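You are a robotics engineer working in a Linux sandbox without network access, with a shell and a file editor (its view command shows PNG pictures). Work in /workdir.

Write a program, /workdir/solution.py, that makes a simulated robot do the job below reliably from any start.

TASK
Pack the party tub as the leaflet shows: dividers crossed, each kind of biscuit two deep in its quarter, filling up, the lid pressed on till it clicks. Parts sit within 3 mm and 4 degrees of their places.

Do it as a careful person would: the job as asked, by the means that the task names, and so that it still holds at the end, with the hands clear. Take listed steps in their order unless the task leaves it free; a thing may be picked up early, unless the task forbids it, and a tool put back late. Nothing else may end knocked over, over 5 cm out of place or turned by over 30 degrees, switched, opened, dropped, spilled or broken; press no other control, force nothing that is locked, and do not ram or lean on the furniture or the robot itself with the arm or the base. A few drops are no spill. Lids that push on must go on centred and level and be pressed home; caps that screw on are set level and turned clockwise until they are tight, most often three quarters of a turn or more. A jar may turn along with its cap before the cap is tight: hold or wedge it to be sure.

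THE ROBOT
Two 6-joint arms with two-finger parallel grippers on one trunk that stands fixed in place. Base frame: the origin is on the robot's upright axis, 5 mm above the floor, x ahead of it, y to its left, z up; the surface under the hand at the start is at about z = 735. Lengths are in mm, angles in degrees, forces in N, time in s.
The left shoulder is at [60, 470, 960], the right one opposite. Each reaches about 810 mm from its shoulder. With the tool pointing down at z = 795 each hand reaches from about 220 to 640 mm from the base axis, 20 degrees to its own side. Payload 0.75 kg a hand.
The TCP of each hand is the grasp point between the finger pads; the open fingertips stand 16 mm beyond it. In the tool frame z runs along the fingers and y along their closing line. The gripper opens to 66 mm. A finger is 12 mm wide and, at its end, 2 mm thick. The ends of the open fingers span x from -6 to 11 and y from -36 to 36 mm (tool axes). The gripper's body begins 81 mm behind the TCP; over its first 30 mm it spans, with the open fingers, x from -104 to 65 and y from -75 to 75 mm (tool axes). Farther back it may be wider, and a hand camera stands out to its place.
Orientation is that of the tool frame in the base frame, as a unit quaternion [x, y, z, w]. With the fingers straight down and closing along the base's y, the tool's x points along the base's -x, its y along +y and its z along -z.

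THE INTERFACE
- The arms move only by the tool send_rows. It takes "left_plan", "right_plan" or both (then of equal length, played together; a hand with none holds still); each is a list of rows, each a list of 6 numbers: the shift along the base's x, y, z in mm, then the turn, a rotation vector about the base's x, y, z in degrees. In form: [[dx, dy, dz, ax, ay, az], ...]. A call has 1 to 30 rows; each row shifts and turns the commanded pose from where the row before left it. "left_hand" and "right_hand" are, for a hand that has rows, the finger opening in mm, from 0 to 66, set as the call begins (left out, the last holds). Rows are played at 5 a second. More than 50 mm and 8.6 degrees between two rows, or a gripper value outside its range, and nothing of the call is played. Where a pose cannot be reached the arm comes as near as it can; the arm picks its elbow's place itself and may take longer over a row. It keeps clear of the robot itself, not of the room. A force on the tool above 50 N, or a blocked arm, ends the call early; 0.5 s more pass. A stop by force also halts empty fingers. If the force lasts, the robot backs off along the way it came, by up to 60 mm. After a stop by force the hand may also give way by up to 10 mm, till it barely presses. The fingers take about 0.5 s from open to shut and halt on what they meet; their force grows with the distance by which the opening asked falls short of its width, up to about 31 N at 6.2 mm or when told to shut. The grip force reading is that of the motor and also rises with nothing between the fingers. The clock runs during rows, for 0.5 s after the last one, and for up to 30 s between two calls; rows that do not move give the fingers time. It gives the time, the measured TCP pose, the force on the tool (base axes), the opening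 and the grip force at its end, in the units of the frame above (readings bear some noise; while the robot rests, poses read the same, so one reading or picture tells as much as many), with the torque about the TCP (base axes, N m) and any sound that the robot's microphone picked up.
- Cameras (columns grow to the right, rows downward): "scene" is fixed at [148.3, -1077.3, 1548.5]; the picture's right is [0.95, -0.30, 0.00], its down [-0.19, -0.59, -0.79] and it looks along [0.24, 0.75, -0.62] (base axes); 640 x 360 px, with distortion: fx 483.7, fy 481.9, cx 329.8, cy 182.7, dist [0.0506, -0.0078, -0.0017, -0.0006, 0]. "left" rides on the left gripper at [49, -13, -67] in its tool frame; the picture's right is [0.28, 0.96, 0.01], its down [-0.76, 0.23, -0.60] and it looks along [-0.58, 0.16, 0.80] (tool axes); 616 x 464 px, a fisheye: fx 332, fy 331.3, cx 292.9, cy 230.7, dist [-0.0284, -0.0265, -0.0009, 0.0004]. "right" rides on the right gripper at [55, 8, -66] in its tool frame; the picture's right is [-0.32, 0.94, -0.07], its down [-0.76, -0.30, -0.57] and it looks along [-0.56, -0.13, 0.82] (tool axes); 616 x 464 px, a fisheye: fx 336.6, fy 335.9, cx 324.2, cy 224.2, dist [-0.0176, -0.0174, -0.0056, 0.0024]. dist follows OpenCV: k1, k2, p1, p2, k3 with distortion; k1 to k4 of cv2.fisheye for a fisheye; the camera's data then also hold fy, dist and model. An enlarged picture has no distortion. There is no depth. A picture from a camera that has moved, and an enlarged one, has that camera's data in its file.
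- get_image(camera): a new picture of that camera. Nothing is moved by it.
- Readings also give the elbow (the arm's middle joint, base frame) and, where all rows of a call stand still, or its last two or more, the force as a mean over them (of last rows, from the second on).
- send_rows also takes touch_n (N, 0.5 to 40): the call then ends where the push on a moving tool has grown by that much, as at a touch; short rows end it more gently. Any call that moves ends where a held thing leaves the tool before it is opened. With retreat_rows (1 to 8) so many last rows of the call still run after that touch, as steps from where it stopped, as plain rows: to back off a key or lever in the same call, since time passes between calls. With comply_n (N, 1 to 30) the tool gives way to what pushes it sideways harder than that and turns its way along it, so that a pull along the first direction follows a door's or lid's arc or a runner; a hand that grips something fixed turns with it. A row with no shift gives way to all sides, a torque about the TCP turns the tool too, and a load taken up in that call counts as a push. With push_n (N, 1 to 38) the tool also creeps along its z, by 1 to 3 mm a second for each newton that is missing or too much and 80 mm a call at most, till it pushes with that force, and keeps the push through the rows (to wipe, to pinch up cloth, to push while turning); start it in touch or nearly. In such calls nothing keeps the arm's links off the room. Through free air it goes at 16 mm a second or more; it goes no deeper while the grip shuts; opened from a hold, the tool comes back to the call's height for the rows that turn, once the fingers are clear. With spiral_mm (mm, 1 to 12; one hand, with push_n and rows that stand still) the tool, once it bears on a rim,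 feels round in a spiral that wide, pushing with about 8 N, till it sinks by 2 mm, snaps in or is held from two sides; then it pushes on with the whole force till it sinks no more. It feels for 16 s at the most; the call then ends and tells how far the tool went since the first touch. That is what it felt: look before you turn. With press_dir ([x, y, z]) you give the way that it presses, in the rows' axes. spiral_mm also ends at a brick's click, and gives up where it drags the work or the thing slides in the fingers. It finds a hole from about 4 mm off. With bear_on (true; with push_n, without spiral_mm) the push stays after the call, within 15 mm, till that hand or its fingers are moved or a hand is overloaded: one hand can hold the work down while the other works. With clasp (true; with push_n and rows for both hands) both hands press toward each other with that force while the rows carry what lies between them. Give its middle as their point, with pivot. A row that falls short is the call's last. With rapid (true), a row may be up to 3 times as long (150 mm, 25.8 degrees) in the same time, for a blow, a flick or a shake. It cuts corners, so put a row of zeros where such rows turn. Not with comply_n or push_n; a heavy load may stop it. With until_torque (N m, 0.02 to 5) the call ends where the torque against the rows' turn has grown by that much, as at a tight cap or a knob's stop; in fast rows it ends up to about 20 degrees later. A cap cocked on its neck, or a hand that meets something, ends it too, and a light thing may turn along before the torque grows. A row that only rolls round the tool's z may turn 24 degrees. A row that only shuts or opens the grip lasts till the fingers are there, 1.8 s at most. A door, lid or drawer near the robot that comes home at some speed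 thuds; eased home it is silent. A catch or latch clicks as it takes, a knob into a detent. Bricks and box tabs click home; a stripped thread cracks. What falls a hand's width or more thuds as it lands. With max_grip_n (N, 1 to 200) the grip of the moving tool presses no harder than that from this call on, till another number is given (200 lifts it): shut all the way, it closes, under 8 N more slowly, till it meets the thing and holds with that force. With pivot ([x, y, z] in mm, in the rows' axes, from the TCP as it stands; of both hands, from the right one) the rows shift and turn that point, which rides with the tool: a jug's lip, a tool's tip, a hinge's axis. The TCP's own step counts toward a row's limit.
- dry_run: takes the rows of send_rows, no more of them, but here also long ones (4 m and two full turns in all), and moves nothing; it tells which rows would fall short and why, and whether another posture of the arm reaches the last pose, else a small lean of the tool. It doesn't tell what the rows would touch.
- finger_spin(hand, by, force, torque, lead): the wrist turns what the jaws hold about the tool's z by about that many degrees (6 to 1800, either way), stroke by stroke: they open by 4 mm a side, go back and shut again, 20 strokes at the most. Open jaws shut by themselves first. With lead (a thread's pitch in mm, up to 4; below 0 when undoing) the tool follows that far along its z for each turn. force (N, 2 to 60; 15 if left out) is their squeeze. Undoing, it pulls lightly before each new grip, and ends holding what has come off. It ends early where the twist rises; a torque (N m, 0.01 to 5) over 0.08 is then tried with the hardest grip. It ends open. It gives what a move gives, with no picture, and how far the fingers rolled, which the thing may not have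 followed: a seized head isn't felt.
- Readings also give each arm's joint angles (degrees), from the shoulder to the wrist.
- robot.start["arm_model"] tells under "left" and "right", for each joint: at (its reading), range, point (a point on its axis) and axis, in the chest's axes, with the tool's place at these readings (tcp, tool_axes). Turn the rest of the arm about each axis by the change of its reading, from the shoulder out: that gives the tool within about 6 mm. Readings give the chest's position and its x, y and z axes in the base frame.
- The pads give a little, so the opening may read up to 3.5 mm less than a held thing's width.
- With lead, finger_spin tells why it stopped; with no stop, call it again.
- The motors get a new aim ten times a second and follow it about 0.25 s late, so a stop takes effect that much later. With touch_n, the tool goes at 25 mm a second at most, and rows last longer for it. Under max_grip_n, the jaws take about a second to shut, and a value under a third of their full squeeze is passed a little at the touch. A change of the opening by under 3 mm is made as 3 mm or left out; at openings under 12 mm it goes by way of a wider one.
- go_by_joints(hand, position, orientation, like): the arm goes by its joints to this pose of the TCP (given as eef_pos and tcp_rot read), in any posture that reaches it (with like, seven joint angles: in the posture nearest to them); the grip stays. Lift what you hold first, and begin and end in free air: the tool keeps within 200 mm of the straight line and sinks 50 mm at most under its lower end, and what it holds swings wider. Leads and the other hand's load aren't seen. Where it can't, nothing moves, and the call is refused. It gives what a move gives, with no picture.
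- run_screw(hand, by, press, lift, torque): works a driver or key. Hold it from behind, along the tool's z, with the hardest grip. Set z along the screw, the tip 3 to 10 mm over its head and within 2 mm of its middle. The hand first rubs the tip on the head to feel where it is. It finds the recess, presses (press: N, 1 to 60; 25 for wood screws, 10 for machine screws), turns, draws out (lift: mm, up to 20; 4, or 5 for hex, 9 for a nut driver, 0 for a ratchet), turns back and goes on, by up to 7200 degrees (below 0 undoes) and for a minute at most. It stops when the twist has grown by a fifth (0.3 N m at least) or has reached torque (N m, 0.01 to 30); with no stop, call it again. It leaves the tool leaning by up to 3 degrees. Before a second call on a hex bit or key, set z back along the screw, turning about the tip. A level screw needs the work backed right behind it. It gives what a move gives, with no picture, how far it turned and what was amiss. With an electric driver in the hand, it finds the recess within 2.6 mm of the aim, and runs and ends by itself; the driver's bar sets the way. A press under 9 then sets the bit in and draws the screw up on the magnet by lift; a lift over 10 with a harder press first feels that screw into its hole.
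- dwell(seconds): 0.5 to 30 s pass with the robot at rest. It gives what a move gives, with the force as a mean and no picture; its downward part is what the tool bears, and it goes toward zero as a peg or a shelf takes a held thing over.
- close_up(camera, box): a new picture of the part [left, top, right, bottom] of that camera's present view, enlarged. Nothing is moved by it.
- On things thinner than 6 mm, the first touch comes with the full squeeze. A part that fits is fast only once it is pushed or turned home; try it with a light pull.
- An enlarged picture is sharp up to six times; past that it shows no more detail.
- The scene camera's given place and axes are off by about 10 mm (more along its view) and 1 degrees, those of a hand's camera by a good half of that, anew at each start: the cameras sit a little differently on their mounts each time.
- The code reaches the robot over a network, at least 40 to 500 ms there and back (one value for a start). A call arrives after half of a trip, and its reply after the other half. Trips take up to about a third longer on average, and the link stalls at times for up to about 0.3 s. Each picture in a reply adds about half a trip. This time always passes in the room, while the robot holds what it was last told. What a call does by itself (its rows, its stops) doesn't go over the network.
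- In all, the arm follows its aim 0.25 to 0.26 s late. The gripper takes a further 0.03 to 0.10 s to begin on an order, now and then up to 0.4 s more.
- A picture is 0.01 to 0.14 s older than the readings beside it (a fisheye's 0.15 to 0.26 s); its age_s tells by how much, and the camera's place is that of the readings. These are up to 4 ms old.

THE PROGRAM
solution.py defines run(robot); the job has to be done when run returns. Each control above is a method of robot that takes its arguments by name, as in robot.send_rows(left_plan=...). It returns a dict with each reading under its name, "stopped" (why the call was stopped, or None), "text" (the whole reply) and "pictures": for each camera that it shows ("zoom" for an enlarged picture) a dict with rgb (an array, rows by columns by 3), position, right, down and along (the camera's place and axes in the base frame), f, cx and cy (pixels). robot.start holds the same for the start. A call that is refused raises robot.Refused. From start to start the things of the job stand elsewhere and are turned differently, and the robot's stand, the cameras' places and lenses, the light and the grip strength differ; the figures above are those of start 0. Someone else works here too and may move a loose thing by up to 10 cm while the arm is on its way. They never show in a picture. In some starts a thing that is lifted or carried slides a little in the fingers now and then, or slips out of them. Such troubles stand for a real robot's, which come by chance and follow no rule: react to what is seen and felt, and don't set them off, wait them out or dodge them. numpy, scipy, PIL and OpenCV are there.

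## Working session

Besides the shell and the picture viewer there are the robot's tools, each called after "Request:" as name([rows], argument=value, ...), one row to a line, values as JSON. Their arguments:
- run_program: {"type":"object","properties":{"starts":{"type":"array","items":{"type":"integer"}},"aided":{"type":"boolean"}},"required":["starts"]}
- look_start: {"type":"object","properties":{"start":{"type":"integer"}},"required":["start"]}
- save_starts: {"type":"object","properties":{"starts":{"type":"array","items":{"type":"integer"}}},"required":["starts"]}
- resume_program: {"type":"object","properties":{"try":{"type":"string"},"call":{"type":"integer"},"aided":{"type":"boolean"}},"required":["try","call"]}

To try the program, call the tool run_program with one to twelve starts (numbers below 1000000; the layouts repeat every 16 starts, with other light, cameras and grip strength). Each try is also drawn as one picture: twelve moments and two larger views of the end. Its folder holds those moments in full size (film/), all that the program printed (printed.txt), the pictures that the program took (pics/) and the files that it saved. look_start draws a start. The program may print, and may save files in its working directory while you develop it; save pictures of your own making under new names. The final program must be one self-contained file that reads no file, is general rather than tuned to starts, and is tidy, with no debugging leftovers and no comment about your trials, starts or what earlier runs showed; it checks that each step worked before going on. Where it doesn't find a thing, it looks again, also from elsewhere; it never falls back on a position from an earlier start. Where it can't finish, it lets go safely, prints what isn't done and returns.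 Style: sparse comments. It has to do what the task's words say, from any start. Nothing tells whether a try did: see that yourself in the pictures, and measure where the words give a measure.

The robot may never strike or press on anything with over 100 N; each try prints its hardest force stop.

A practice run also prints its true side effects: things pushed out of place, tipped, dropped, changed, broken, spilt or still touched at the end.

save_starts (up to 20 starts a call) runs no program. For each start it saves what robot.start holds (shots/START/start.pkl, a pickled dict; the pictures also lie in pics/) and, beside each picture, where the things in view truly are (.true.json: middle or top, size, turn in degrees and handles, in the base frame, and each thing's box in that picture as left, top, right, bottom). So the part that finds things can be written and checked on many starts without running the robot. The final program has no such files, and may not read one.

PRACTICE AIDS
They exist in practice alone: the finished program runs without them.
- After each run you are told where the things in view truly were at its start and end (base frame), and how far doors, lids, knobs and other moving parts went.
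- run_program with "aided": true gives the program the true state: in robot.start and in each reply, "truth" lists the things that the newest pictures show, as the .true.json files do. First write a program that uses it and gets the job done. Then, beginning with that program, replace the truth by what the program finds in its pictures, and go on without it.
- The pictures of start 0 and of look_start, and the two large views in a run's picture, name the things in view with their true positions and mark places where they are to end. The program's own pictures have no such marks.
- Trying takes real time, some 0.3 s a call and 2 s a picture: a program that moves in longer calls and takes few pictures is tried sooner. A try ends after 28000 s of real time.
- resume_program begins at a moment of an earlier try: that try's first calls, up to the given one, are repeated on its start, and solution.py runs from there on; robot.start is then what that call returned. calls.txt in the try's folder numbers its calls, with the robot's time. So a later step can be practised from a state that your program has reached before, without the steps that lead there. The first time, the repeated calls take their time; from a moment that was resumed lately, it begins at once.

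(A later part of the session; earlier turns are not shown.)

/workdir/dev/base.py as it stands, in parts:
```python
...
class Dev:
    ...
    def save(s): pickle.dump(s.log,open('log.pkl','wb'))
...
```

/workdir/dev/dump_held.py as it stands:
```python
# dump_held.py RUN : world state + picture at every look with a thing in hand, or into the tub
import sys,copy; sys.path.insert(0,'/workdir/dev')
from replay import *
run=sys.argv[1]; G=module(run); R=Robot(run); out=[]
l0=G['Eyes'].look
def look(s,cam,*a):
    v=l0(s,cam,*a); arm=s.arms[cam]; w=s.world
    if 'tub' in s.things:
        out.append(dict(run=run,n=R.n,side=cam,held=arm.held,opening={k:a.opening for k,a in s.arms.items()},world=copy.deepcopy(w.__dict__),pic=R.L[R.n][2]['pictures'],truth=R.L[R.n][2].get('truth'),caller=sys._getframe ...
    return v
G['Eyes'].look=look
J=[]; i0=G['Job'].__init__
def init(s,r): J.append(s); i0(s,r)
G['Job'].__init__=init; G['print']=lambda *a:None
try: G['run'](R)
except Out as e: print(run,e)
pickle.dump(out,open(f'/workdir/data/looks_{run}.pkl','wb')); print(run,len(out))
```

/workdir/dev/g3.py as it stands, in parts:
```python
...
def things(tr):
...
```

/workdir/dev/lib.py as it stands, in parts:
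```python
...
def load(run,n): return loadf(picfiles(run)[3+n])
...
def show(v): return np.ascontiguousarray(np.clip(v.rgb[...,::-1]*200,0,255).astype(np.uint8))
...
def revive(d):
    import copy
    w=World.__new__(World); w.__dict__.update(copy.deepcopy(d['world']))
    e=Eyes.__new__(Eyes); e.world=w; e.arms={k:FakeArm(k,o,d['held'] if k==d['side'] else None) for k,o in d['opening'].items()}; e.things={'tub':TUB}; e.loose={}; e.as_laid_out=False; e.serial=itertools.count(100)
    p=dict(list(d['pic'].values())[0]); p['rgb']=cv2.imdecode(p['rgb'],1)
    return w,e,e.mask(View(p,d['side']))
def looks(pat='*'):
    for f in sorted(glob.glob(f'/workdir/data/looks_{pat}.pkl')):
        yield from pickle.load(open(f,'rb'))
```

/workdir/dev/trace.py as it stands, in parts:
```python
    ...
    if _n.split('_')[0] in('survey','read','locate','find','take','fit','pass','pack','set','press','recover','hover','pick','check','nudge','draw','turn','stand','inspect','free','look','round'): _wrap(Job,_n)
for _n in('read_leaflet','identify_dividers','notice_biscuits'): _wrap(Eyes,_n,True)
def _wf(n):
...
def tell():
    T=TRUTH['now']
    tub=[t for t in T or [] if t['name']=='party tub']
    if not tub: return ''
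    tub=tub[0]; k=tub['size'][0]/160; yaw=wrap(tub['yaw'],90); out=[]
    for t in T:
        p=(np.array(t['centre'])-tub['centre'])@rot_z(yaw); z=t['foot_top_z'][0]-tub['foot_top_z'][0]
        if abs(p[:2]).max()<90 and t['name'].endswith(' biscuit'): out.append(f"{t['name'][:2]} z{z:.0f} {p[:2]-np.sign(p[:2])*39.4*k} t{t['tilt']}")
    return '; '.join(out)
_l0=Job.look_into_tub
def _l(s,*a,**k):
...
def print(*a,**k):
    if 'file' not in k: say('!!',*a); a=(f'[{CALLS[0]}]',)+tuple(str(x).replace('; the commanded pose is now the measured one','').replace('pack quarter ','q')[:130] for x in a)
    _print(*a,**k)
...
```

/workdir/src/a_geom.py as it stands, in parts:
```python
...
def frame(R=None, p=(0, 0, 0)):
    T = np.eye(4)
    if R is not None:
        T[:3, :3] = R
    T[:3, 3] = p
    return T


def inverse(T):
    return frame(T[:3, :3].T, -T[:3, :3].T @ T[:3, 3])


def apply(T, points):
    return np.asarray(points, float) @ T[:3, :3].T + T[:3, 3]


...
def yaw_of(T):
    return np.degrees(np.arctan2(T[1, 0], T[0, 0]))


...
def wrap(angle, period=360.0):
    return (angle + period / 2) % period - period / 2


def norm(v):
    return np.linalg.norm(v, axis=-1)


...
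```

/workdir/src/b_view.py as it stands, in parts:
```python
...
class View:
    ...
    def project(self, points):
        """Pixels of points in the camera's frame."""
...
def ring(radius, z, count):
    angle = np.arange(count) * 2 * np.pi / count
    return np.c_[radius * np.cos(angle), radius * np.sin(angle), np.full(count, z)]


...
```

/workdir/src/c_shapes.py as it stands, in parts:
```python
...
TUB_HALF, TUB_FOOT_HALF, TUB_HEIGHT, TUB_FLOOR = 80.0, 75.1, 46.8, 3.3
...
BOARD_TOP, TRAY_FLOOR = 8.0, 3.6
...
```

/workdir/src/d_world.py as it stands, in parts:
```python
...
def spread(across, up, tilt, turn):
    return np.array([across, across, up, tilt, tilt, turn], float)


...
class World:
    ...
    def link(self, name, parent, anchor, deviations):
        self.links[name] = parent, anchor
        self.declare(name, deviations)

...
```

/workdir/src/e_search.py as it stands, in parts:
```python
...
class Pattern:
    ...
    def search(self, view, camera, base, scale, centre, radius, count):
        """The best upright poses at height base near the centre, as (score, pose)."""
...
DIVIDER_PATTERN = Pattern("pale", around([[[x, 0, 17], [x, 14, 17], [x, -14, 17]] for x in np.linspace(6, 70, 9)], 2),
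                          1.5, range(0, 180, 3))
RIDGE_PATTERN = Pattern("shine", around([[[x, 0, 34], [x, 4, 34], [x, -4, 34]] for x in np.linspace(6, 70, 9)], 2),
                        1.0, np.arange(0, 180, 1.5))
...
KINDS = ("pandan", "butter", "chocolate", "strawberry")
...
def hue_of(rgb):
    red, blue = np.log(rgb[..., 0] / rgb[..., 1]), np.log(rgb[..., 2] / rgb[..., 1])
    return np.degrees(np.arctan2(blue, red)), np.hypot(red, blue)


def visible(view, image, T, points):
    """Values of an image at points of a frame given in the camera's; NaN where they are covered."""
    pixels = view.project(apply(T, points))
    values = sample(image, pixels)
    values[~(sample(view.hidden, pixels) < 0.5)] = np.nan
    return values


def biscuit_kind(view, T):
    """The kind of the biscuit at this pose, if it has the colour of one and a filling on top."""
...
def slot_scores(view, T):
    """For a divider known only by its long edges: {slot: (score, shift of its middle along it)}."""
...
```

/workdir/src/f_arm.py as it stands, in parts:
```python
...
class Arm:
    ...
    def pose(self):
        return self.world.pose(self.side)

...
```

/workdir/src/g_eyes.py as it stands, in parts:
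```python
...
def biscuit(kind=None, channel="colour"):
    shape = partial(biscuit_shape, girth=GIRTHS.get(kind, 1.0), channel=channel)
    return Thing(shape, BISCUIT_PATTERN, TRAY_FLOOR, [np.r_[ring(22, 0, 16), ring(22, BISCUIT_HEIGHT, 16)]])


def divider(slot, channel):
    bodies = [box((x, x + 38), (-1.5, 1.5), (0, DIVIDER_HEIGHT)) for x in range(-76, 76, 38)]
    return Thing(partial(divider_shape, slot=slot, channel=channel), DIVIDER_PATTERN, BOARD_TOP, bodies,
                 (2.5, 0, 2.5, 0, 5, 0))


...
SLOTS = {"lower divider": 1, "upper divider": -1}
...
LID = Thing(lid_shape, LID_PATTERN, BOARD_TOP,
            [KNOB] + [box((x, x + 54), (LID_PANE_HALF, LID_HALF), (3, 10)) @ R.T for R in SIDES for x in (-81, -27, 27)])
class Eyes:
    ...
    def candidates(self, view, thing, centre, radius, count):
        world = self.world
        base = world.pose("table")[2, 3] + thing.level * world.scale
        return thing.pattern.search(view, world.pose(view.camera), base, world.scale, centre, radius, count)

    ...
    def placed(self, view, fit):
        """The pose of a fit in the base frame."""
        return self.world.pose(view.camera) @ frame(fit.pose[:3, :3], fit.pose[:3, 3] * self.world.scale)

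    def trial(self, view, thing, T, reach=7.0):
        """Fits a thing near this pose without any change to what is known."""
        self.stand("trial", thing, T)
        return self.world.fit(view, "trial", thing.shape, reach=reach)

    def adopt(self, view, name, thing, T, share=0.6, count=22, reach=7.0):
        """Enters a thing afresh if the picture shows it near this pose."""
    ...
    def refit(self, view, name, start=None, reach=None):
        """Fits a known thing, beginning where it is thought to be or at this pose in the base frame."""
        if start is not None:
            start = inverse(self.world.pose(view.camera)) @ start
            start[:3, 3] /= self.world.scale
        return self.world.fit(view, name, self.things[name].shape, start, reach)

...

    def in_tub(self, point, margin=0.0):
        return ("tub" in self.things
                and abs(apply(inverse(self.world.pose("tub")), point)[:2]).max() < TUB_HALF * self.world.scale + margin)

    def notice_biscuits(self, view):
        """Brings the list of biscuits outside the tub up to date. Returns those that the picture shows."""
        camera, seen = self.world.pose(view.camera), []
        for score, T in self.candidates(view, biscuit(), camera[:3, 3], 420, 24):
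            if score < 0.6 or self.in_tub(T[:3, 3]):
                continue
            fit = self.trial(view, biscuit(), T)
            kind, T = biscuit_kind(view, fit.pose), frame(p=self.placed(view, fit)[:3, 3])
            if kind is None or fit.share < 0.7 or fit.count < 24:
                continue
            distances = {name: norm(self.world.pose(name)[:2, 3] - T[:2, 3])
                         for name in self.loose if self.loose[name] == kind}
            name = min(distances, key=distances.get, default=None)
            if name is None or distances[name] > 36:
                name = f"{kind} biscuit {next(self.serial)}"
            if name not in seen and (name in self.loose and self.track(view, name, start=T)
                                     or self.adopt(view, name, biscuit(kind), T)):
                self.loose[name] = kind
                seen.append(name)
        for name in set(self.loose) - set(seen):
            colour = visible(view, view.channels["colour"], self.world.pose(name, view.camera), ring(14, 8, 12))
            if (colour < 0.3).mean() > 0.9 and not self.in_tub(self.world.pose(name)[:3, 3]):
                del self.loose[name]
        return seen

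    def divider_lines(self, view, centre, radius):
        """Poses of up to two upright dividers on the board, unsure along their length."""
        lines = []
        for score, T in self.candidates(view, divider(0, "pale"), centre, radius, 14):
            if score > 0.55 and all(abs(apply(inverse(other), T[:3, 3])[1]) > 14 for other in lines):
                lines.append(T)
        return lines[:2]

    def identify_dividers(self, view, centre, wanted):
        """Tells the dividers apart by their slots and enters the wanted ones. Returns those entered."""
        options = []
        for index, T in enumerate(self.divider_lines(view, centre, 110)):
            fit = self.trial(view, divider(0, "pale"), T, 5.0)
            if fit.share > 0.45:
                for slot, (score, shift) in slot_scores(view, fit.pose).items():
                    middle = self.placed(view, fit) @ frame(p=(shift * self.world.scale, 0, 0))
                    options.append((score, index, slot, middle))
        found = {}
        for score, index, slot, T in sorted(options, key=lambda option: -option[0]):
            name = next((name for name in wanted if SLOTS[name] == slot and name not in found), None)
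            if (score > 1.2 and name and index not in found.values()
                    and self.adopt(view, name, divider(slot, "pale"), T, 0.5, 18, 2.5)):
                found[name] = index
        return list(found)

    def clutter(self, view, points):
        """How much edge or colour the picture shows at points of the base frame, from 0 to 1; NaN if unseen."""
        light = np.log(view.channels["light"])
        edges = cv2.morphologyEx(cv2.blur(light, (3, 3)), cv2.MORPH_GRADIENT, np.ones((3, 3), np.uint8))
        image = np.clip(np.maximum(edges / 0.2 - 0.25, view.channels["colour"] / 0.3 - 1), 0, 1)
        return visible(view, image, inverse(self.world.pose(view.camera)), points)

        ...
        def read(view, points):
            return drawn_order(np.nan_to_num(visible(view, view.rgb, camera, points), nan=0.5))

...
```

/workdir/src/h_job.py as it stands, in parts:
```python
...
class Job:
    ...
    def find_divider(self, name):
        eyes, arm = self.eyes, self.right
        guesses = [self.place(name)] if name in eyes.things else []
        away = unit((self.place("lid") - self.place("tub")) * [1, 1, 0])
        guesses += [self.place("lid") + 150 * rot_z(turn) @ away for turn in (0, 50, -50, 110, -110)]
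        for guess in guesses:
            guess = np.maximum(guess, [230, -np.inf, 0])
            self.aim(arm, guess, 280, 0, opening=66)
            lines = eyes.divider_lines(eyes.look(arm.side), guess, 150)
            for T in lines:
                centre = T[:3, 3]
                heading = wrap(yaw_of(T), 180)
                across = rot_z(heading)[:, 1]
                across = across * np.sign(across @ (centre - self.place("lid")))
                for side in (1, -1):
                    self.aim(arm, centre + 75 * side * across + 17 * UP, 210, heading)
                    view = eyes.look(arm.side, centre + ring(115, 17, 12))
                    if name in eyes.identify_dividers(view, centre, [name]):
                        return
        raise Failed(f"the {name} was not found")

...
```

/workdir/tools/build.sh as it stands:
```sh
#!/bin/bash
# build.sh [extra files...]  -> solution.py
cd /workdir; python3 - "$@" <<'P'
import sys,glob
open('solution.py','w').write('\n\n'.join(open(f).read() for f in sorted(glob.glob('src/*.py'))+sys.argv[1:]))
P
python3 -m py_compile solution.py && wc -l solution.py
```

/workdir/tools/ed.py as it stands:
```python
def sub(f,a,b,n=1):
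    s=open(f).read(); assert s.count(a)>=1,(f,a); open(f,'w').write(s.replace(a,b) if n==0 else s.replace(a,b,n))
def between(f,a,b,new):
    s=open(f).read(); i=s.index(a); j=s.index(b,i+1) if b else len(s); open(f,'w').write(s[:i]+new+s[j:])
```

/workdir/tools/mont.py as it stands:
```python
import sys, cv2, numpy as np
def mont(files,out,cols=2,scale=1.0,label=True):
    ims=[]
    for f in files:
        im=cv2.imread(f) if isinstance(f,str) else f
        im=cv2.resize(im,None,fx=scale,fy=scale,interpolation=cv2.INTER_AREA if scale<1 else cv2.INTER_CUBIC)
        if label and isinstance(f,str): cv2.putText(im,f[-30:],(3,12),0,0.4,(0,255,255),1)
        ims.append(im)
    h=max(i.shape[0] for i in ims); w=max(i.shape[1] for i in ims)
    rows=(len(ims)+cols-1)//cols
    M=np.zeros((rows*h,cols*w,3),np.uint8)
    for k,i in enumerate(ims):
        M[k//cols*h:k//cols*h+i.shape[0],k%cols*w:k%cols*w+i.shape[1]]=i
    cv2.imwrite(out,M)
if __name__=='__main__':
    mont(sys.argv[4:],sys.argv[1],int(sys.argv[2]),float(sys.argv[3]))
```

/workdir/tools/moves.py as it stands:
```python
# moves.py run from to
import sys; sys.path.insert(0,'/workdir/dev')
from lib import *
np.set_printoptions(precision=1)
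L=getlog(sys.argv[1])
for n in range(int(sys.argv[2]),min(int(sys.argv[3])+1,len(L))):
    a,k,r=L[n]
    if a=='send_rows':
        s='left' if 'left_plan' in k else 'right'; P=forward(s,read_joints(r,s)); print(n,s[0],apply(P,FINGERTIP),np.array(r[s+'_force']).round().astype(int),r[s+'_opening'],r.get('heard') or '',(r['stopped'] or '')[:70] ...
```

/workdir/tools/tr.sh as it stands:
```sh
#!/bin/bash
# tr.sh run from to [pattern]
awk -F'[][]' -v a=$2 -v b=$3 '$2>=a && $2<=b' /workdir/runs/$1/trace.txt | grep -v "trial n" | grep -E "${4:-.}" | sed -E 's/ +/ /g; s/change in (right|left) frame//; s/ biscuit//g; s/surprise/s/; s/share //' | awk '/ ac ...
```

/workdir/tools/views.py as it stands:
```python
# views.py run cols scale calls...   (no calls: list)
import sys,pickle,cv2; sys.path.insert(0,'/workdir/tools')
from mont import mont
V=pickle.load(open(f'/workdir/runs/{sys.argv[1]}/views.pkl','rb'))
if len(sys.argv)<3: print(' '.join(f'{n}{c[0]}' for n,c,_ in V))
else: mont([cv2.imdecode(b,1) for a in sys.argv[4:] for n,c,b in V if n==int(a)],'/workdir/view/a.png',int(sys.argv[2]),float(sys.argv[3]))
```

```bash
cd /workdir && cat > /tmp/e.py <<'E'
import sys; sys.path.insert(0,'tools')
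from ed import *
f='src/g_eyes.py'
between(f,'    def divider_lines','    def clutter','''    def divider_lines(self, view, centre, radius):
        """Poses of what may be upright dividers, unsure along their length."""
        world, lines = self.world, []
        base = world.pose("table")[2, 3] + BOARD_TOP * world.scale
        for pattern, least, most in ((DIVIDER_PATTERN, 0.55, 2), (RIDGE_PATTERN, 0.65, 4)):
            for score, T in pattern.search(view, world.pose(view.camera), base, world.scale, centre, radius, 14):
                if (score > least and len(lines) < most
                        and not any(self.within(name, T[:3, 3], 2) for name in ("tub", "lid"))
                        and all(abs(apply(inverse(other), T[:3, 3])[1]) > 12 for other in lines)):
                    lines.append(T)
        return lines

    def identify_divider(self, view, centre, name):
        """Enters the divider if the picture shows its slot. Tells whether it does."""
        options = []
        for T in self.divider_lines(view, centre, 110):
            fit = self.trial(view, divider(0, "pale"), T, 5.0)
            scores = slot_scores(view, fit.pose)
            score, shift = scores[SLOTS[name]]
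            if fit.share > 0.45 and score > max(1.2, scores[-SLOTS[name]][0]):
                options.append((score, self.placed(view, fit) @ frame(p=(shift * self.world.scale, 0, 0))))
        return any(self.adopt(view, name, divider(SLOTS[name], "pale"), T, 0.55, 20, 2.5)
                   for _, T in sorted(options, key=lambda option: -option[0]))

''')
between(f,'    def in_tub','    def notice_biscuits','''    def within(self, name, point, margin=0.0):
        """Whether a point lies over or under the tub or the lid."""
        return (name in self.things and abs(apply(inverse(self.world.pose(name)), point)[:2]).max()
                < TUB_HALF * self.world.scale + margin)

    def in_tub(self, point, margin=0.0):
        return self.within("tub", point, margin)

''')
sub('src/h_job.py','if name in eyes.identify_dividers(view, centre, [name]):','if eyes.identify_divider(view, centre, name):')
sub('dev/trace.py',"'identify_dividers'","'identify_divider'")
E
python3 /tmp/e.py
cat > dev/h5.py <<'E'
exec(open('/workdir/dev/lib.py').read())
np.set_printoptions(precision=1); import time
cnt={}
for d in looks():
    if d['caller']!='find_divider': continue
    cnt[d['run']]=cnt.get(d['run'],0)+1
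    if cnt[d['run']]>3: continue
    w,e,v=revive(d); e.things['lid']=LID; T=[t for t in d['truth'] if t['name']=='tub divider' and not e.in_tub(np.array(t['centre']))]
    if not T: continue
    t0=time.time(); Ls=e.divider_lines(v,np.array(T[0]['centre']),150); s=''
    for L in Ls:
        t=min(T,key=lambda t:abs(apply(inverse(L),t['centre'])[1])); f=e.trial(v,divider(0,'pale'),L,5.0)
        s+=f" {apply(inverse(L),t['centre'])[:2]} {wrap(t['yaw']-yaw_of(L),180):.0f} sh{f.share:.2f};"
    print(d['run'],d['n'],len(T),s,f'{time.time()-t0:.1f}s')
E
python3 dev/h5.py | sed 's/  */ /g; s/\[ /[/g'
```

```text
014_start0 23 2 [6.9 8.3] 0 sh0.86; [23.0 8.3] 2 sh0.96; 0.4s
014_start0 52 1 [19.9 8.0] 2 sh0.96; 0.4s
014_start1 23 2 [-1.5 -4.0] 1 sh0.96; [-1.9 -8.0] 1 sh1.00; [-23.4 -32.4] -0 sh0.61; 0.4s
014_start1 55 1 [-3.7 -6.6] 1 sh1.00; [-26.0 -31.3] -0 sh0.61; 0.4s
014_start2 23 2 [-8.1 -3.3] 0 sh0.79; [4.2 -5.2] 2 sh1.00; 0.3s
014_start2 56 1 [-7.4 -4.2] 0 sh0.79; 0.3s
014_start3 23 2 [-9.1 6.1] -1 sh1.00; [2.0 8.3] 2 sh0.86; 0.4s
014_start3 51 1 [-5.5 2.9] 2 sh0.79; 0.3s
017_start0 23 2 [9.5 10.0] 3 sh0.86; [24.5 8.2] 2 sh0.96; 0.4s
017_start0 55 1 [21.4 6.4] 2 sh0.96; 0.3s
017_start3 23 2 [-9.8 4.2] 2 sh1.00; [5.4 5.2] 2 sh0.79; 0.4s
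017_start3 52 1 [5.2 1.3] 2 sh0.86; 0.3s
017_start4 24 2 [4.3 7.9] 3 sh1.00; [6.3 6.1] -1 sh1.00; 0.4s
017_start4 51 1 [6.9 5.0] 3 sh1.00; 0.3s
017_start5 25 2 [-6.5 5.5] 1 sh1.00; [-23.7 4.0] 1 sh0.93; 0.4s
017_start6 23 2 [38.8 4.1] 1 sh0.71; [17.8 2.9] 2 sh1.00; 0.4s
017_start6 30 2 [10.4 1.1] 1 sh1.00; [7.9 1.8] 2 sh0.96; 0.3s
017_start6 59 1 [25.0 1.0] 0 sh0.93; 0.3s
017_start7 23 2 [-1.5 4.5] 0 sh1.00; [-3.9 -4.2] 1 sh0.86; 0.3s
017_start7 50 1 [-2.3 -4.9] 1 sh1.00; 0.3s
```

```bash
cd /workdir && tools/build.sh dev/trace.py && python3 -m pyflakes solution.py 2>/dev/null | head
```

```text
1808 solution.py
```

Request:
run_program(starts=[8,9,10,11,13,14], aided=true)

```text
start 8: the program ran to its end; ended at 753 s after 388 calls; force stops 0; side effects: none; picture: runs/018_start8/film.png
truly, at the start (base frame, mm): party tub middle [472.0, -197.0, 766.0], turned -73.0 degrees; tub divider middle [499.0, -559.0, 767.0], turned 158.0 degrees; tub divider middle [494.0, -627.0, 767.0], turned -178.0 degrees; pandan biscuit middle [355.0, -45.0, 752.0], turned -145.0 degrees; pandan biscuit middle [404.0, 99.0, 752.0], turned -150.0 degrees; chocolate biscuit middle [329.0, 151.0, 752.0], turned -147.0 degrees; chocolate biscuit middle [415.0, 190.0, 752.0], turned 60.0 degrees; strawberry biscuit middle [339.0, 88.0, 752.0], turned 22.0 degrees; strawberry biscuit middle [335.0, 17.0, 752.0], turned 159.0 degrees; butter biscuit middle [425.0, 45.0, 752.0], turned -148.0 degrees; butter biscuit middle [421.0, -45.0, 752.0], turned 81.0 degrees; tub lid middle [477.0, -420.0, 766.0], turned 97.0 degrees; biscuit tray middle [387.0, 68.0, 746.0], turned -86.0 degrees; lower bearing block middle [515.0, 206.0, 750.0], turned -60.0 degrees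; lower bearing block middle [496.0, 262.0, 750.0], turned -95.0 degrees; middle bearing block middle [580.0, 178.0, 762.0], turned -49.0 degrees
truly, at the end (base frame, mm): party tub middle [473.0, -197.0, 766.0], turned -72.0 degrees; tub divider middle [473.0, -196.0, 763.0], turned -72.0 degrees; tub divider middle [473.0, -197.0, 763.0], turned -162.0 degrees; pandan biscuit middle [499.0, -144.0, 752.0], turned 115.0 degrees; pandan biscuit middle [499.0, -145.0, 764.0], turned 134.0 degrees; chocolate biscuit middle [524.0, -222.0, 764.0], turned 0.0 degrees; strawberry biscuit middle [444.0, -249.0, 764.0], turned -54.0 degrees; strawberry biscuit middle [444.0, -248.0, 752.0], turned -171.0 degrees; butter biscuit middle [420.0, -170.0, 764.0], turned 152.0 degrees; butter biscuit middle [422.0, -168.0, 752.0], turned 51.0 degrees; tub lid middle [473.0, -197.0, 800.0], turned 108.0 degrees; lid board middle [487.0, -480.0, 752.0], turned -85.0 degrees; lower bearing block middle [496.0, 262.0, 750.0], turned -95.0 degrees; lower bearing block middle [515.0, 206.0, 750.0], turned -60.0 degrees; middle bearing block middle [599.0, 244.0, 762.0], turned -119.0 degrees; middle bearing block middle [580.0, 178.0, 762.0], turned -49.0 degrees
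[162] q3, layer 1: the chocolate biscuit 7 lies 2.7 mm from its place
[357] set the lid on: the right arm was stopped: stopped in row 9 (right hand): the held thing left the tool

start 9: the program ran to its end; ended at 766 s after 352 calls; force stops 0; side effects: none; picture: runs/018_start9/film.png
truly, at the start (base frame, mm): party tub middle [402.0, -206.0, 764.0], turned -97.0 degrees; tub divider middle [371.0, -567.0, 766.0], turned 152.0 degrees; tub divider middle [324.0, -623.0, 766.0], turned 147.0 degrees; pandan biscuit middle [329.0, 52.0, 751.0], turned 169.0 degrees; pandan biscuit middle [407.0, 26.0, 751.0], turned -172.0 degrees; chocolate biscuit middle [412.0, 161.0, 751.0], turned -118.0 degrees; chocolate biscuit middle [391.0, 99.0, 751.0], turned -76.0 degrees; strawberry biscuit middle [315.0, -16.0, 751.0], turned -77.0 degrees; strawberry biscuit middle [390.0, -29.0, 751.0], turned -101.0 degrees; butter biscuit middle [351.0, 171.0, 751.0], turned -87.0 degrees; butter biscuit middle [338.0, 115.0, 751.0], turned 59.0 degrees; tub lid middle [405.0, -463.0, 765.0], turned -25.0 degrees; biscuit tray middle [364.0, 70.0, 746.0], turned -97.0 degrees; middle bearing block middle [577.0, 158.0, 761.0], turned -87.0 degrees; lower bearing block middle [542.0, 215.0, 750.0], turned -114.0 degrees; lower bearing block middle [519.0, 293.0, 750.0], turned -41.0 degrees
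truly, at the end (base frame, mm): party tub middle [401.0, -208.0, 764.0], turned -97.0 degrees; tub divider middle [401.0, -208.0, 762.0], turned -97.0 degrees; tub divider middle [402.0, -208.0, 762.0], turned 173.0 degrees; pandan biscuit middle [446.0, -173.0, 751.0], turned 94.0 degrees; pandan biscuit middle [445.0, -174.0, 763.0], turned 158.0 degrees; chocolate biscuit middle [435.0, -250.0, 763.0], turned 141.0 degrees; chocolate biscuit middle [436.0, -252.0, 751.0], turned -50.0 degrees; strawberry biscuit middle [357.0, -241.0, 751.0], turned -137.0 degrees; strawberry biscuit middle [358.0, -243.0, 763.0], turned -161.0 degrees; butter biscuit middle [367.0, -164.0, 763.0], turned -81.0 degrees; butter biscuit middle [368.0, -164.0, 751.0], turned 174.0 degrees; tub lid middle [401.0, -208.0, 797.0], turned -7.0 degrees; lid board middle [404.0, -506.0, 751.0], turned -118.0 degrees; handwheel roller middle [515.0, 632.0, 776.0], turned -41.0 degrees; lower bearing block middle [519.0, 293.0, 750.0], turned -41.0 degrees; roller rest middle [532.0, 674.0, 760.0], turned -41.0 degrees

start 10: the program ran to its end; ended at 759 s after 402 calls; force stops 0; side effects: none; picture: runs/018_start10/film.png
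truly, at the start (base frame, mm): party tub middle [405.0, -177.0, 767.0], turned -68.0 degrees; tub divider middle [460.0, -527.0, 768.0], turned -173.0 degrees; tub divider middle [467.0, -584.0, 768.0], turned 164.0 degrees; chocolate biscuit middle [280.0, 111.0, 753.0], turned -124.0 degrees; chocolate biscuit middle [374.0, -3.0, 753.0], turned -167.0 degrees; pandan biscuit middle [266.0, 195.0, 753.0], turned -110.0 degrees; pandan biscuit middle [311.0, -30.0, 753.0], turned -75.0 degrees; strawberry biscuit middle [354.0, 109.0, 753.0], turned 92.0 degrees; strawberry biscuit middle [300.0, 41.0, 753.0], turned 76.0 degrees; butter biscuit middle [346.0, 188.0, 753.0], turned -106.0 degrees; butter biscuit middle [365.0, 51.0, 753.0], turned -74.0 degrees; tub lid middle [426.0, -407.0, 767.0], turned -80.0 degrees; lower bearing block middle [433.0, 232.0, 751.0], turned -122.0 degrees; biscuit tray middle [318.0, 83.0, 748.0], turned -82.0 degrees; middle bearing block middle [518.0, 249.0, 763.0], turned -80.0 degrees; middle bearing block middle [507.0, 315.0, 763.0], turned -39.0 degrees
truly, at the end (base frame, mm): party tub middle [406.0, -176.0, 767.0], turned -68.0 degrees; tub divider middle [406.0, -176.0, 764.0], turned -68.0 degrees; tub divider middle [407.0, -176.0, 764.0], turned -158.0 degrees; chocolate biscuit middle [280.0, 111.0, 753.0], turned -124.0 degrees; chocolate biscuit middle [428.0, -124.0, 753.0], turned 173.0 degrees; pandan biscuit middle [266.0, 195.0, 753.0], turned -110.0 degrees; pandan biscuit middle [459.0, -197.0, 753.0], turned -121.0 degrees; strawberry biscuit middle [363.0, -173.0, 765.0], turned 35.0 degrees; strawberry biscuit middle [384.0, -229.0, 753.0], turned -100.0 degrees; butter biscuit middle [346.0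, -139.0, 765.0], turned -174.0 degrees; butter biscuit middle [353.0, -153.0, 753.0], turned -89.0 degrees; tub lid middle [426.0, -407.0, 767.0], turned -80.0 degrees; lid board middle [451.0, -455.0, 753.0], turned -83.0 degrees; lower bearing block middle [434.0, 358.0, 751.0], turned -56.0 degrees; upper bearing block middle [530.0, 378.0, 762.0], turned -117.0 degrees; middle bearing block middle [507.0, 315.0, 763.0], turned -39.0 degrees
[126] q2, layer 1: the strawberry biscuit 6 lies 2.2 mm from its place
[175] q4, layer 1: the fingers missed the chocolate biscuit 4
[265] q2, layer 2: the right arm was stopped: stopped in row 9 (right hand): the held thing left the tool
[310] q2, layer 2: no strawberry biscuit was found
[355] q2, layer 2: no strawberry biscuit was found
[400] q2, layer 2: no strawberry biscuit was found
[400] Not done: q2, layer 2; q3, layer 2; q4, layer 2; set the lid on; press the lid home

start 11: the program ran to its end; ended at 561 s after 317 calls; force stops 0; side effects: none; picture: runs/018_start11/film.png
truly, at the start (base frame, mm): party tub middle [352.0, -269.0, 760.0], turned 170.0 degrees; tub divider middle [315.0, -572.0, 762.0], turned 176.0 degrees; tub divider middle [303.0, -637.0, 762.0], turned 175.0 degrees; chocolate biscuit middle [322.0, 149.0, 747.0], turned -97.0 degrees; chocolate biscuit middle [409.0, 38.0, 747.0], turned -176.0 degrees; pandan biscuit middle [422.0, 129.0, 747.0], turned -43.0 degrees; pandan biscuit middle [374.0, -83.0, 747.0], turned 98.0 degrees; strawberry biscuit middle [295.0, -66.0, 747.0], turned -103.0 degrees; strawberry biscuit middle [344.0, 62.0, 747.0], turned 175.0 degrees; butter biscuit middle [327.0, -14.0, 747.0], turned 142.0 degrees; butter biscuit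 middle [383.0, -9.0, 747.0], turned 35.0 degrees; tub lid middle [326.0, -450.0, 761.0], turned 84.0 degrees; biscuit tray middle [355.0, 31.0, 742.0], turned -102.0 degrees; lid board middle [314.0, -516.0, 747.0], turned -95.0 degrees; lower bearing block middle [537.0, 198.0, 746.0], turned -79.0 degrees; middle bearing block middle [599.0, 92.0, 757.0], turned -109.0 degrees
truly, at the end (base frame, mm): party tub middle [349.0, -267.0, 760.0], turned 169.0 degrees; tub divider middle [349.0, -267.0, 758.0], turned -101.0 degrees; tub divider middle [349.0, -267.0, 758.0], turned 169.0 degrees; chocolate biscuit middle [394.0, -236.0, 759.0], turned -45.0 degrees; chocolate biscuit middle [392.0, -235.0, 747.0], turned 155.0 degrees; pandan biscuit middle [379.0, -312.0, 759.0], turned -134.0 degrees; strawberry biscuit middle [304.0, -296.0, 747.0], turned -89.0 degrees; strawberry biscuit middle [305.0, -295.0, 759.0], turned 171.0 degrees; butter biscuit middle [320.0, -221.0, 747.0], turned 157.0 degrees; butter biscuit middle [319.0, -222.0, 759.0], turned 65.0 degrees; tub lid middle [349.0, -267.0, 792.0], turned 169.0 degrees; lid board middle [314.0, -516.0, 747.0], turned -95.0 degrees; handwheel roller middle [610.0, 618.0, 772.0], turned -71.0 degrees; lower bearing block middle [543.0, 252.0, 746.0], turned -72.0 degrees; lower bearing block middle [537.0, 198.0, 746.0], turned -79.0 degrees; roller rest middle [645.0, 645.0, 756.0], turned -71.0 degrees
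[194] q2, layer 2: the strawberry biscuit 5 has moved

start 13: the program ran to its end; ended at 461 s after 253 calls; force stops 0; side effects: none; picture: runs/018_start13/film.png
truly, at the start (base frame, mm): party tub middle [443.0, -149.0, 758.0], turned -88.0 degrees; tub divider middle [541.0, -462.0, 760.0], turned 157.0 degrees; tub divider middle [513.0, -490.0, 760.0], turned 156.0 degrees; pandan biscuit middle [468.0, 17.0, 746.0], turned -148.0 degrees; pandan biscuit middle [543.0, 207.0, 746.0], turned -123.0 degrees; chocolate biscuit middle [555.0, 148.0, 746.0], turned -120.0 degrees; chocolate biscuit middle [550.0, 80.0, 746.0], turned 59.0 degrees; strawberry biscuit middle [523.0, 21.0, 746.0], turned 37.0 degrees; strawberry biscuit middle [464.0, 213.0, 746.0], turned -19.0 degrees; butter biscuit middle [473.0, 140.0, 746.0], turned 39.0 degrees; butter biscuit middle [455.0, 89.0, 746.0], turned 64.0 degrees; tub lid middle [531.0, -323.0, 759.0], turned 4.0 degrees; biscuit tray middle [509.0, 111.0, 741.0], turned -96.0 degrees
truly, at the end (base frame, mm): party tub middle [444.0, -148.0, 758.0], turned -88.0 degrees; tub divider middle [444.0, -148.0, 756.0], turned -88.0 degrees; tub divider middle [444.0, -148.0, 756.0], turned -178.0 degrees; pandan biscuit middle [468.0, 17.0, 746.0], turned -148.0 degrees; pandan biscuit middle [543.0, 207.0, 746.0], turned -123.0 degrees; chocolate biscuit middle [336.0, 41.0, 742.0], turned -149.0 degrees; chocolate biscuit middle [335.0, -19.0, 742.0], turned 25.0 degrees; strawberry biscuit middle [408.0, -186.0, 746.0], turned -87.0 degrees; strawberry biscuit middle [464.0, 213.0, 746.0], turned -19.0 degrees; butter biscuit middle [473.0, 140.0, 746.0], turned 39.0 degrees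; butter biscuit middle [406.0, -114.0, 746.0], turned -15.0 degrees; tub lid middle [531.0, -323.0, 759.0], turned 4.0 degrees; lid board middle [566.0, -402.0, 746.0], turned -113.0 degrees; lower bearing block middle [574.0, 398.0, 745.0], turned -80.0 degrees; lower bearing block middle [585.0, 321.0, 745.0], turned -87.0 degrees; middle bearing block middle [660.0, 393.0, 757.0], turned -118.0 degrees
[168] q2, layer 1: the strawberry biscuit 6 lies 5.3 mm from its place
[212] q3, layer 1: the chocolate biscuit 5 has moved
[233] q3, layer 1: the chocolate biscuit 9 has moved
[235] q3, layer 1: the chocolate biscuit 7 has moved
[252] q3, layer 1: the chocolate biscuit 10 has moved
[252] Not done: q3, layer 1; q4, layer 1; q1, layer 2; q2, layer 2; q3, layer 2; q4, layer 2; set the lid on; press the lid home

start 14: the program ran to its end; ended at 832 s after 423 calls; force stops 0; side effects: none; picture: runs/018_start14/film.png
truly, at the start (base frame, mm): party tub middle [329.0, -77.0, 754.0], turned -90.0 degrees; tub divider middle [349.0, -409.0, 756.0], turned -174.0 degrees; tub divider middle [355.0, -462.0, 756.0], turned -156.0 degrees; chocolate biscuit middle [364.0, 186.0, 741.0], turned -153.0 degrees; chocolate biscuit middle [385.0, 128.0, 741.0], turned 51.0 degrees; pandan biscuit middle [370.0, 242.0, 741.0], turned 24.0 degrees; pandan biscuit middle [315.0, 108.0, 741.0], turned 38.0 degrees; strawberry biscuit middle [289.0, 312.0, 741.0], turned 10.0 degrees; strawberry biscuit middle [301.0, 175.0, 741.0], turned 46.0 degrees; butter biscuit middle [288.0, 235.0, 741.0], turned 57.0 degrees; butter biscuit middle [357.0, 305.0, 741.0], turned -122.0 degrees; tub lid middle [411.0, -289.0, 755.0], turned -74.0 degrees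; middle bearing block middle [523.0, 330.0, 754.0], turned -83.0 degrees; lower bearing block middle [447.0, 326.0, 741.0], turned -91.0 degrees; middle bearing block middle [507.0, 401.0, 754.0], turned -78.0 degrees; lower bearing block middle [459.0, 443.0, 741.0], turned -27.0 degrees
truly, at the end (base frame, mm): party tub middle [330.0, -80.0, 754.0], turned -91.0 degrees; tub divider middle [329.0, -80.0, 752.0], turned -91.0 degrees; tub divider middle [329.0, -79.0, 752.0], turned 179.0 degrees; chocolate biscuit middle [368.0, -42.0, 741.0], turned -18.0 degrees; chocolate biscuit middle [368.0, -41.0, 753.0], turned 161.0 degrees; pandan biscuit middle [367.0, -117.0, 753.0], turned 143.0 degrees; pandan biscuit middle [367.0, -118.0, 741.0], turned -25.0 degrees; strawberry biscuit middle [291.0, -116.0, 753.0], turned 168.0 degrees; strawberry biscuit middle [290.0, -117.0, 741.0], turned -170.0 degrees; butter biscuit middle [292.0, -41.0, 741.0], turned -34.0 degrees; butter biscuit middle [292.0, -42.0, 753.0], turned 163.0 degrees; tub lid middle [330.0, -80.0, 786.0], turned -1.0 degrees; lower bearing block middle [459.0, 443.0, 741.0], turned -27.0 degrees; lid board middle [342.0, -341.0, 741.0], turned -84.0 degrees; middle bearing block middle [507.0, 401.0, 754.0], turned -78.0 degrees; lower bearing block middle [447.0, 326.0, 741.0], turned -91.0 degrees
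[115] q1, layer 1: the butter biscuit 4 lies 2.7 mm from its place
```

```bash
cd /workdir && python3 tools/score.py 018_start8 018_start9 018_start11 018_start14 2>&1 | cut -c1-330; for s in 8 9 11 14; do grep -E "LID|SOUND" runs/018_start$s/trace.txt | sed 's/  */ /g'; done; tools/tr.sh 018_start13 205 236 'notice|!!|=='; python3 tools/views.py 018_start13 3 0.7 212 233 235
```

```text
018_start8 div z4 (0.3,1.0) y0 t0; div z4 (0.0,0.0) y0 t179; paBL z4 (-0.5,0.8); paBL z17 (-0.8,-0.2); chBR z4 (0.1,1.8); chBR z17 (-0.8,2.1); stFR z17 (-2.0,1.1); stFR z4 (-1.7,2.1); buFL z17 (-0.4,0.4); buFL z4 (2.1,1.7); lid z42 (0.0,0.0) y0 t0
018_start9 div z4 (0.0,0.0) y0 t0; div z4 (1.0,0.1) y0 t180; paBL z4 (1.2,1.1); paBL z16 (0.4,-0.0); chBR z16 (-0.3,1.6); chBR z4 (0.9,-0.3); stFR z4 (-0.5,1.0); stFR z16 (0.7,-0.8); buFL z16 (0.0,0.4); buFL z4 (1.0,0.5); lid z40 (0.0,0.0) y0 t0
018_start11 div z4 (0.0,0.0) y0 t0; div z4 (0.0,0.0) y0 t180; chBL z16 (-0.2,0.6); chBL z4 (-2.3,1.2); paBR z16 (-0.4,-0.0); paBR z4 (1.4,1.3); stFR z4 (-0.2,1.4); stFR z16 (0.6,2.5); buFL z4 (1.2,1.2); buFL z16 (0.4,0.0); lid z39 (0.0,0.0) y0 t0
018_start14 div z4 (-1.0,-0.0) y0 t0; div z4 (-1.0,1.0) y0 t180; chBL z4 (-0.8,0.5); chBL z16 (-0.9,1.5); paBR z16 (-0.5,1.8); paBR z4 (-0.5,0.8); stFR z16 (-0.2,1.5); stFR z4 (-1.2,0.5); buFL z4 (-0.5,0.2); buFL z16 (-0.5,-0.8); lid z39 (0.0,0.0) y0 t0
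[377] LID est [ 0.9 -0.2 1.8 -0.4 0.2 -0.5] | true [1.0 0.0 1.2] 0.0 0
[383] SOUND heard snap
[387] LID est [ 0.7 -0.1 0.5 -0.3 -0.3 -0.1] | true [0.0 0.0 0.2] 0.0 0
[341] LID est [ 0.1 -0.1 1.5 -0.0 -0.2 0.1] | true [-1.0 0.0 2.2] 0.0 0
[347] SOUND heard snap
[351] LID est [ 0.3 -0.1 0.8 -0.0 0.2 0.1] | true [0.0 0.0 1.2] 0.0 0
[307] LID est [ 0.4 -0.0 1.3 -0.2 -0.2 -0.1] | true [0.0 0.0 1.8] 0.0 0
[312] SOUND heard snap
[316] LID est [ 0.3 -0.2 0.4 -0.2 -0.1 -0.0] | true [0.0 0.0 0.8] 0.0 0
[410] LID est [ 0.0 -0.4 2.1 0.2 0.3 0.1] | true [-1.0 0.0 2.1] 0.0 0
[418] SOUND heard snap
[422] LID est [ 0.3 -0.2 1.1 0.2 0.3 0.1] | true [0.0 0.0 1.1] 0.0 0

[209] == take_biscuit right chocolate 5 0
[212] notice_biscuits -> ['butter 3', 'pandan 8', 'pandan 4', 'chocolate 7', 'strawberry 1']
[212] !! pack quarter 3, layer 1: the chocolate 5 has moved
[212] == recover
[212] == pack_biscuit 2 0
[212] == take_biscuit left chocolate 7 3
[215] notice_biscuits -> ['chocolate 7', 'pandan 8', 'pandan 4']
[221] == set_down left right
[221] == free_spot left right
[223] notice_biscuits -> ['butter 3', 'pandan 4', 'pandan 8', 'chocolate 9', 'strawberry 1']
[230] == take_biscuit right chocolate 9 0
[233] notice_biscuits -> ['butter 3', 'pandan 8', 'strawberry 1', 'pandan 4']
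[233] !! pack quarter 3, layer 1: the chocolate 9 has moved
[233] == recover
[233] == pack_biscuit 2 0
[233] == take_biscuit right chocolate 7 0
[235] notice_biscuits -> ['butter 3', 'pandan 8', 'strawberry 1']
[235] !! pack quarter 3, layer 1: the chocolate 7 has moved
[235] == recover
[235] == pack_biscuit 2 0
```

View /workdir/view/a.png

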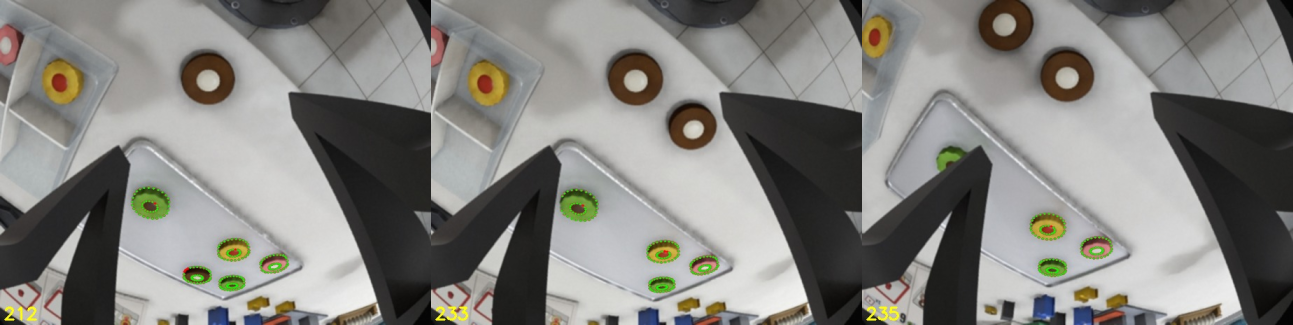

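```bash
cd /workdir && export OMP_NUM_THREADS=1 OPENBLAS_NUM_THREADS=1; (ls runs | grep -E '^018' | xargs -P2 -n1 python3 dev/dump_held.py); cat > dev/n1.py <<'E'
exec(open('/workdir/dev/lib.py').read())
for d in looks('018_start13'):
    if d['n'] not in (212,233): continue
    w,e,v=revive(d)
    for score,T in e.candidates(v,biscuit(),w.pose(v.camera)[:3,3],420,24):
        if T[0,3]>400: continue
        f=e.trial(v,biscuit(),T); c=[np.nanmedian(visible(v,v.rgb,f.pose,p),0) for p in (ring(15, 11, 24), ring(5, 9, 12))]
        print(d['n'],f'{score:.2f}',T[:3,3],f.count,f.seen.sum(),biscuit_kind(v,f.pose),c,hue_of(c[0]))
E
python3 dev/n1.py
```

```text
018_start11 77
018_start10 121
018_start13 58
018_start14 92
018_start8 90
018_start9 81
212 1.00 [330.00 -21.45 740.84] 42 42 None [array([ 0.38,  0.24,  0.13], dtype=float32), array([ 0.96,  0.95,  0.89], dtype=float32)] (np.float32(-53.383976), np.float32(0.7616525))
212 0.48 [ 400.00 -165.45  740.84] 6 42 None [array([ 0.73,  0.68,  0.65], dtype=float32), array([ 0.76,  0.75,  0.71], dtype=float32)] (np.float32(-28.427969), np.float32(0.08860439))
233 1.00 [330.00 -21.85 740.73] 42 42 None [array([ 0.39,  0.24,  0.13], dtype=float32), array([ 0.96,  0.94,  0.88], dtype=float32)] (np.float32(-53.751045), np.float32(0.775281))
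233 1.00 [ 332.00   36.15  740.73] 42 42 None [array([ 0.41,  0.26,  0.14], dtype=float32), array([ 1.02,  1.00,  0.95], dtype=float32)] (np.float32(-54.784466), np.float32(0.7613662))
233 0.51 [ 400.00 -165.85  740.73] 12 42 None [array([ 0.77,  0.71,  0.67], dtype=float32), array([ 0.77,  0.75,  0.71], dtype=float32)] (np.float32(-38.162083), np.float32(0.10132196))
```

```bash
cd /workdir && cat > dev/n2.py <<'E'
exec(open('/workdir/dev/lib.py').read())
out=[]
for d in looks():
    if d['caller'] not in('tour','take_biscuit','look_into_tub','free_spot') or d['n']>260: continue
    w,e,v=revive(d); off=np.zeros(3); tub=[t for t in d['truth'] if t['name']=='party tub']
    if tub: off=w.pose('tub')[:3,3]-[*tub[0]['centre'][:2],tub[0]['foot_top_z'][0]]
    B=[t for t in d['truth'] if t['name'].endswith(' biscuit')]
    for t in B:
        if t['tilt']>3 or t['centre'][2]>w.pose('table')[2,3]+35 or any(norm(np.subtract(u['centre'],t['centre'])[:2])<35 and u['centre'][2]>t['centre'][2]+5 for u in B): continue
        T=frame(p=np.array(t['centre'])+off-[0,0,6]); e.things['x']=biscuit(); w.link('x',None,T,spread(5,2,1,1)); f=e.refit(v,'x',T,8)
        if f.count<24 or f.share<0.7: continue
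        c=[np.nanmedian(visible(v,v.rgb,f.pose,p),0) for p in (ring(15, 11, 24), ring(5, 9, 12))]
        if not np.isnan(c).any(): out.append((KINDS.index(t['name'].split()[0]),*c[0],*c[1],e.in_tub(T[:3,3])))
np.save('/workdir/data/colours.npy',out)
E
time python3 dev/n2.py 2>&1 | grep -v Warn | tail -3; cat > dev/n3.py <<'E'
exec(open('/workdir/dev/lib.py').read())
A=np.load('/workdir/data/colours.npy')
for i,k in enumerate(KINDS):
    B=A[A[:,0]==i]; b,f=B[:,1:4],B[:,4:7]; h,s=hue_of(b); P=lambda x:np.percentile(x,[0,1,50,99,100])
    print(k,len(B),'hue',P(h).round(),'str',P(s),'\n  max',P(b.max(1)),'redder',P(np.log(f[:,0]/f[:,1]*b[:,1]/b[:,0])),'\n  fill G',P(np.log(f[:,1]/b[:,1])),'fill R',P(np.log(f[:,0]/b[:,0])),np.median(b,0))
E
python3 dev/n3.py | sed 's/  */ /g'
```

```text
pandan 289 hue [-121.00 -112.00 -106.00 -103.00 -102.00] str [ 0.31 0.51 0.79 1.07 1.09] 
 max [ 0.33 0.42 0.72 0.89 0.91] redder [ 0.15 0.18 0.43 0.62 0.65] 
 fill G [-1.14 -1.10 -0.80 -0.40 -0.26] fill R [-0.66 -0.56 -0.36 -0.11 -0.05] [ 0.58 0.72 0.33]
butter 241 hue [-81.00 -80.00 -74.00 -58.00 -55.00] str [ 0.18 0.33 0.66 1.08 1.10] 
 max [ 0.46 0.55 0.89 1.08 1.12] redder [ 0.05 0.14 0.64 1.15 1.30] 
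 fill G [-1.56 -1.41 -0.93 -0.34 -0.21] fill R [-0.45 -0.42 -0.26 -0.15 -0.10] [ 0.89 0.73 0.38]
chocolate 304 hue [-56.00 -55.00 -36.00 -12.00 -9.00] str [ 0.19 0.21 0.49 0.76 0.81] 
 max [ 0.19 0.22 0.38 0.57 0.58] redder [-0.50 -0.48 -0.37 -0.20 -0.17] 
 fill G [ 0.83 0.95 1.30 1.48 1.57] fill R [ 0.65 0.66 0.92 1.08 1.20] [ 0.38 0.26 0.19]
strawberry 256 hue [-5.00 -3.00 10.00 18.00 19.00] str [ 0.32 0.33 0.42 0.55 0.56] 
 max [ 0.53 0.55 0.91 1.09 1.21] redder [-0.53 -0.52 -0.39 -0.26 -0.24] 
 fill G [ 0.34 0.36 0.48 0.67 0.88] fill R [-0.04 -0.01 0.08 0.22 0.43] [ 0.91 0.60 0.65]
real	1m36.045s
user	1m34.548s
sys	0m0.402s
```

```bash
cd /workdir && python3 tools/moves.py 018_start10 261 267 | cut -c1-200; python3 tools/moves.py 018_start8 354 359 | cut -c1-200; python3 - <<'E'
exec(open('/workdir/dev/lib.py').read())
ims=[]
for d in looks('018_start10'):
    if 265<d['n']<272:
        w,e,v=revive(d); c=v.project(apply(w.pose('tub',v.camera),[0,0,20])); ims.append(cv2.getRectSubPix(show(v),(240,240),tuple(c)))
        print([(t['name'][:4],t['centre'],t['tilt']) for t in d['truth'] if 'biscuit' in t['name'] and t['centre'][2]>760])
for d in looks('018_start8'):
    if 357<d['n']<362: print([(t['centre'],t['tilt'],t['yaw']) for t in d['truth'] if t['name']=='tub lid']); ims.append(show(revive(d)[2])[:240,200:440])
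mont(ims,'/workdir/view/a.png',3,1.6)
E
```

```text
261 r [302.1 -18.0 768.7] [-4 -8  3] 54.2  
262 r [301.9 -18.1 758.2] [ 2  4  5] 54.2  
263 r [301.0 -19.2 755.2] [ 3  7  5] 40.9  
264 r [301.4 -20.6 839.7] [-2 -1 -8] 40.9  
265 r [ 379.3 -225.6  837.3] [-1 -2 -2] 22.4  stopped in row 9 (right hand): the held thing left the tool; the comma
266 r [ 379.0 -225.2  837.3] [-1 -2  1] 0.0  
267 r [363.4 -71.3 984.8] [-12 -16  -7] 65.8  
354 r [ 477.2 -419.3  788.3] [ 2  0  6] 46.4  
355 r [ 477.4 -419.3  766.3] [ 3  1  6] 46.4  
356 r [ 477.3 -419.2  766.0] [ 3  0  8] 26.4  
357 r [ 477.2 -420.4  844.2] [ 5  0  2] 0.0  stopped in row 9 (right hand): the held thing left the tool; the comma
358 r [ 477.3 -420.4  844.2] [ 6  0  2] 0.0  
359 r [ 463.8 -420.0  982.3] [ 0 -1 -8] 0.0  
[('stra', [363.0, -173.0, 765.0], 45), ('butt', [346.0, -139.0, 765.0], 0)]
[('stra', [363.0, -173.0, 765.0], 45), ('butt', [346.0, -139.0, 765.0], 0)]
[([475.0, -420.0, 766.0], 0, 97.0)]
```

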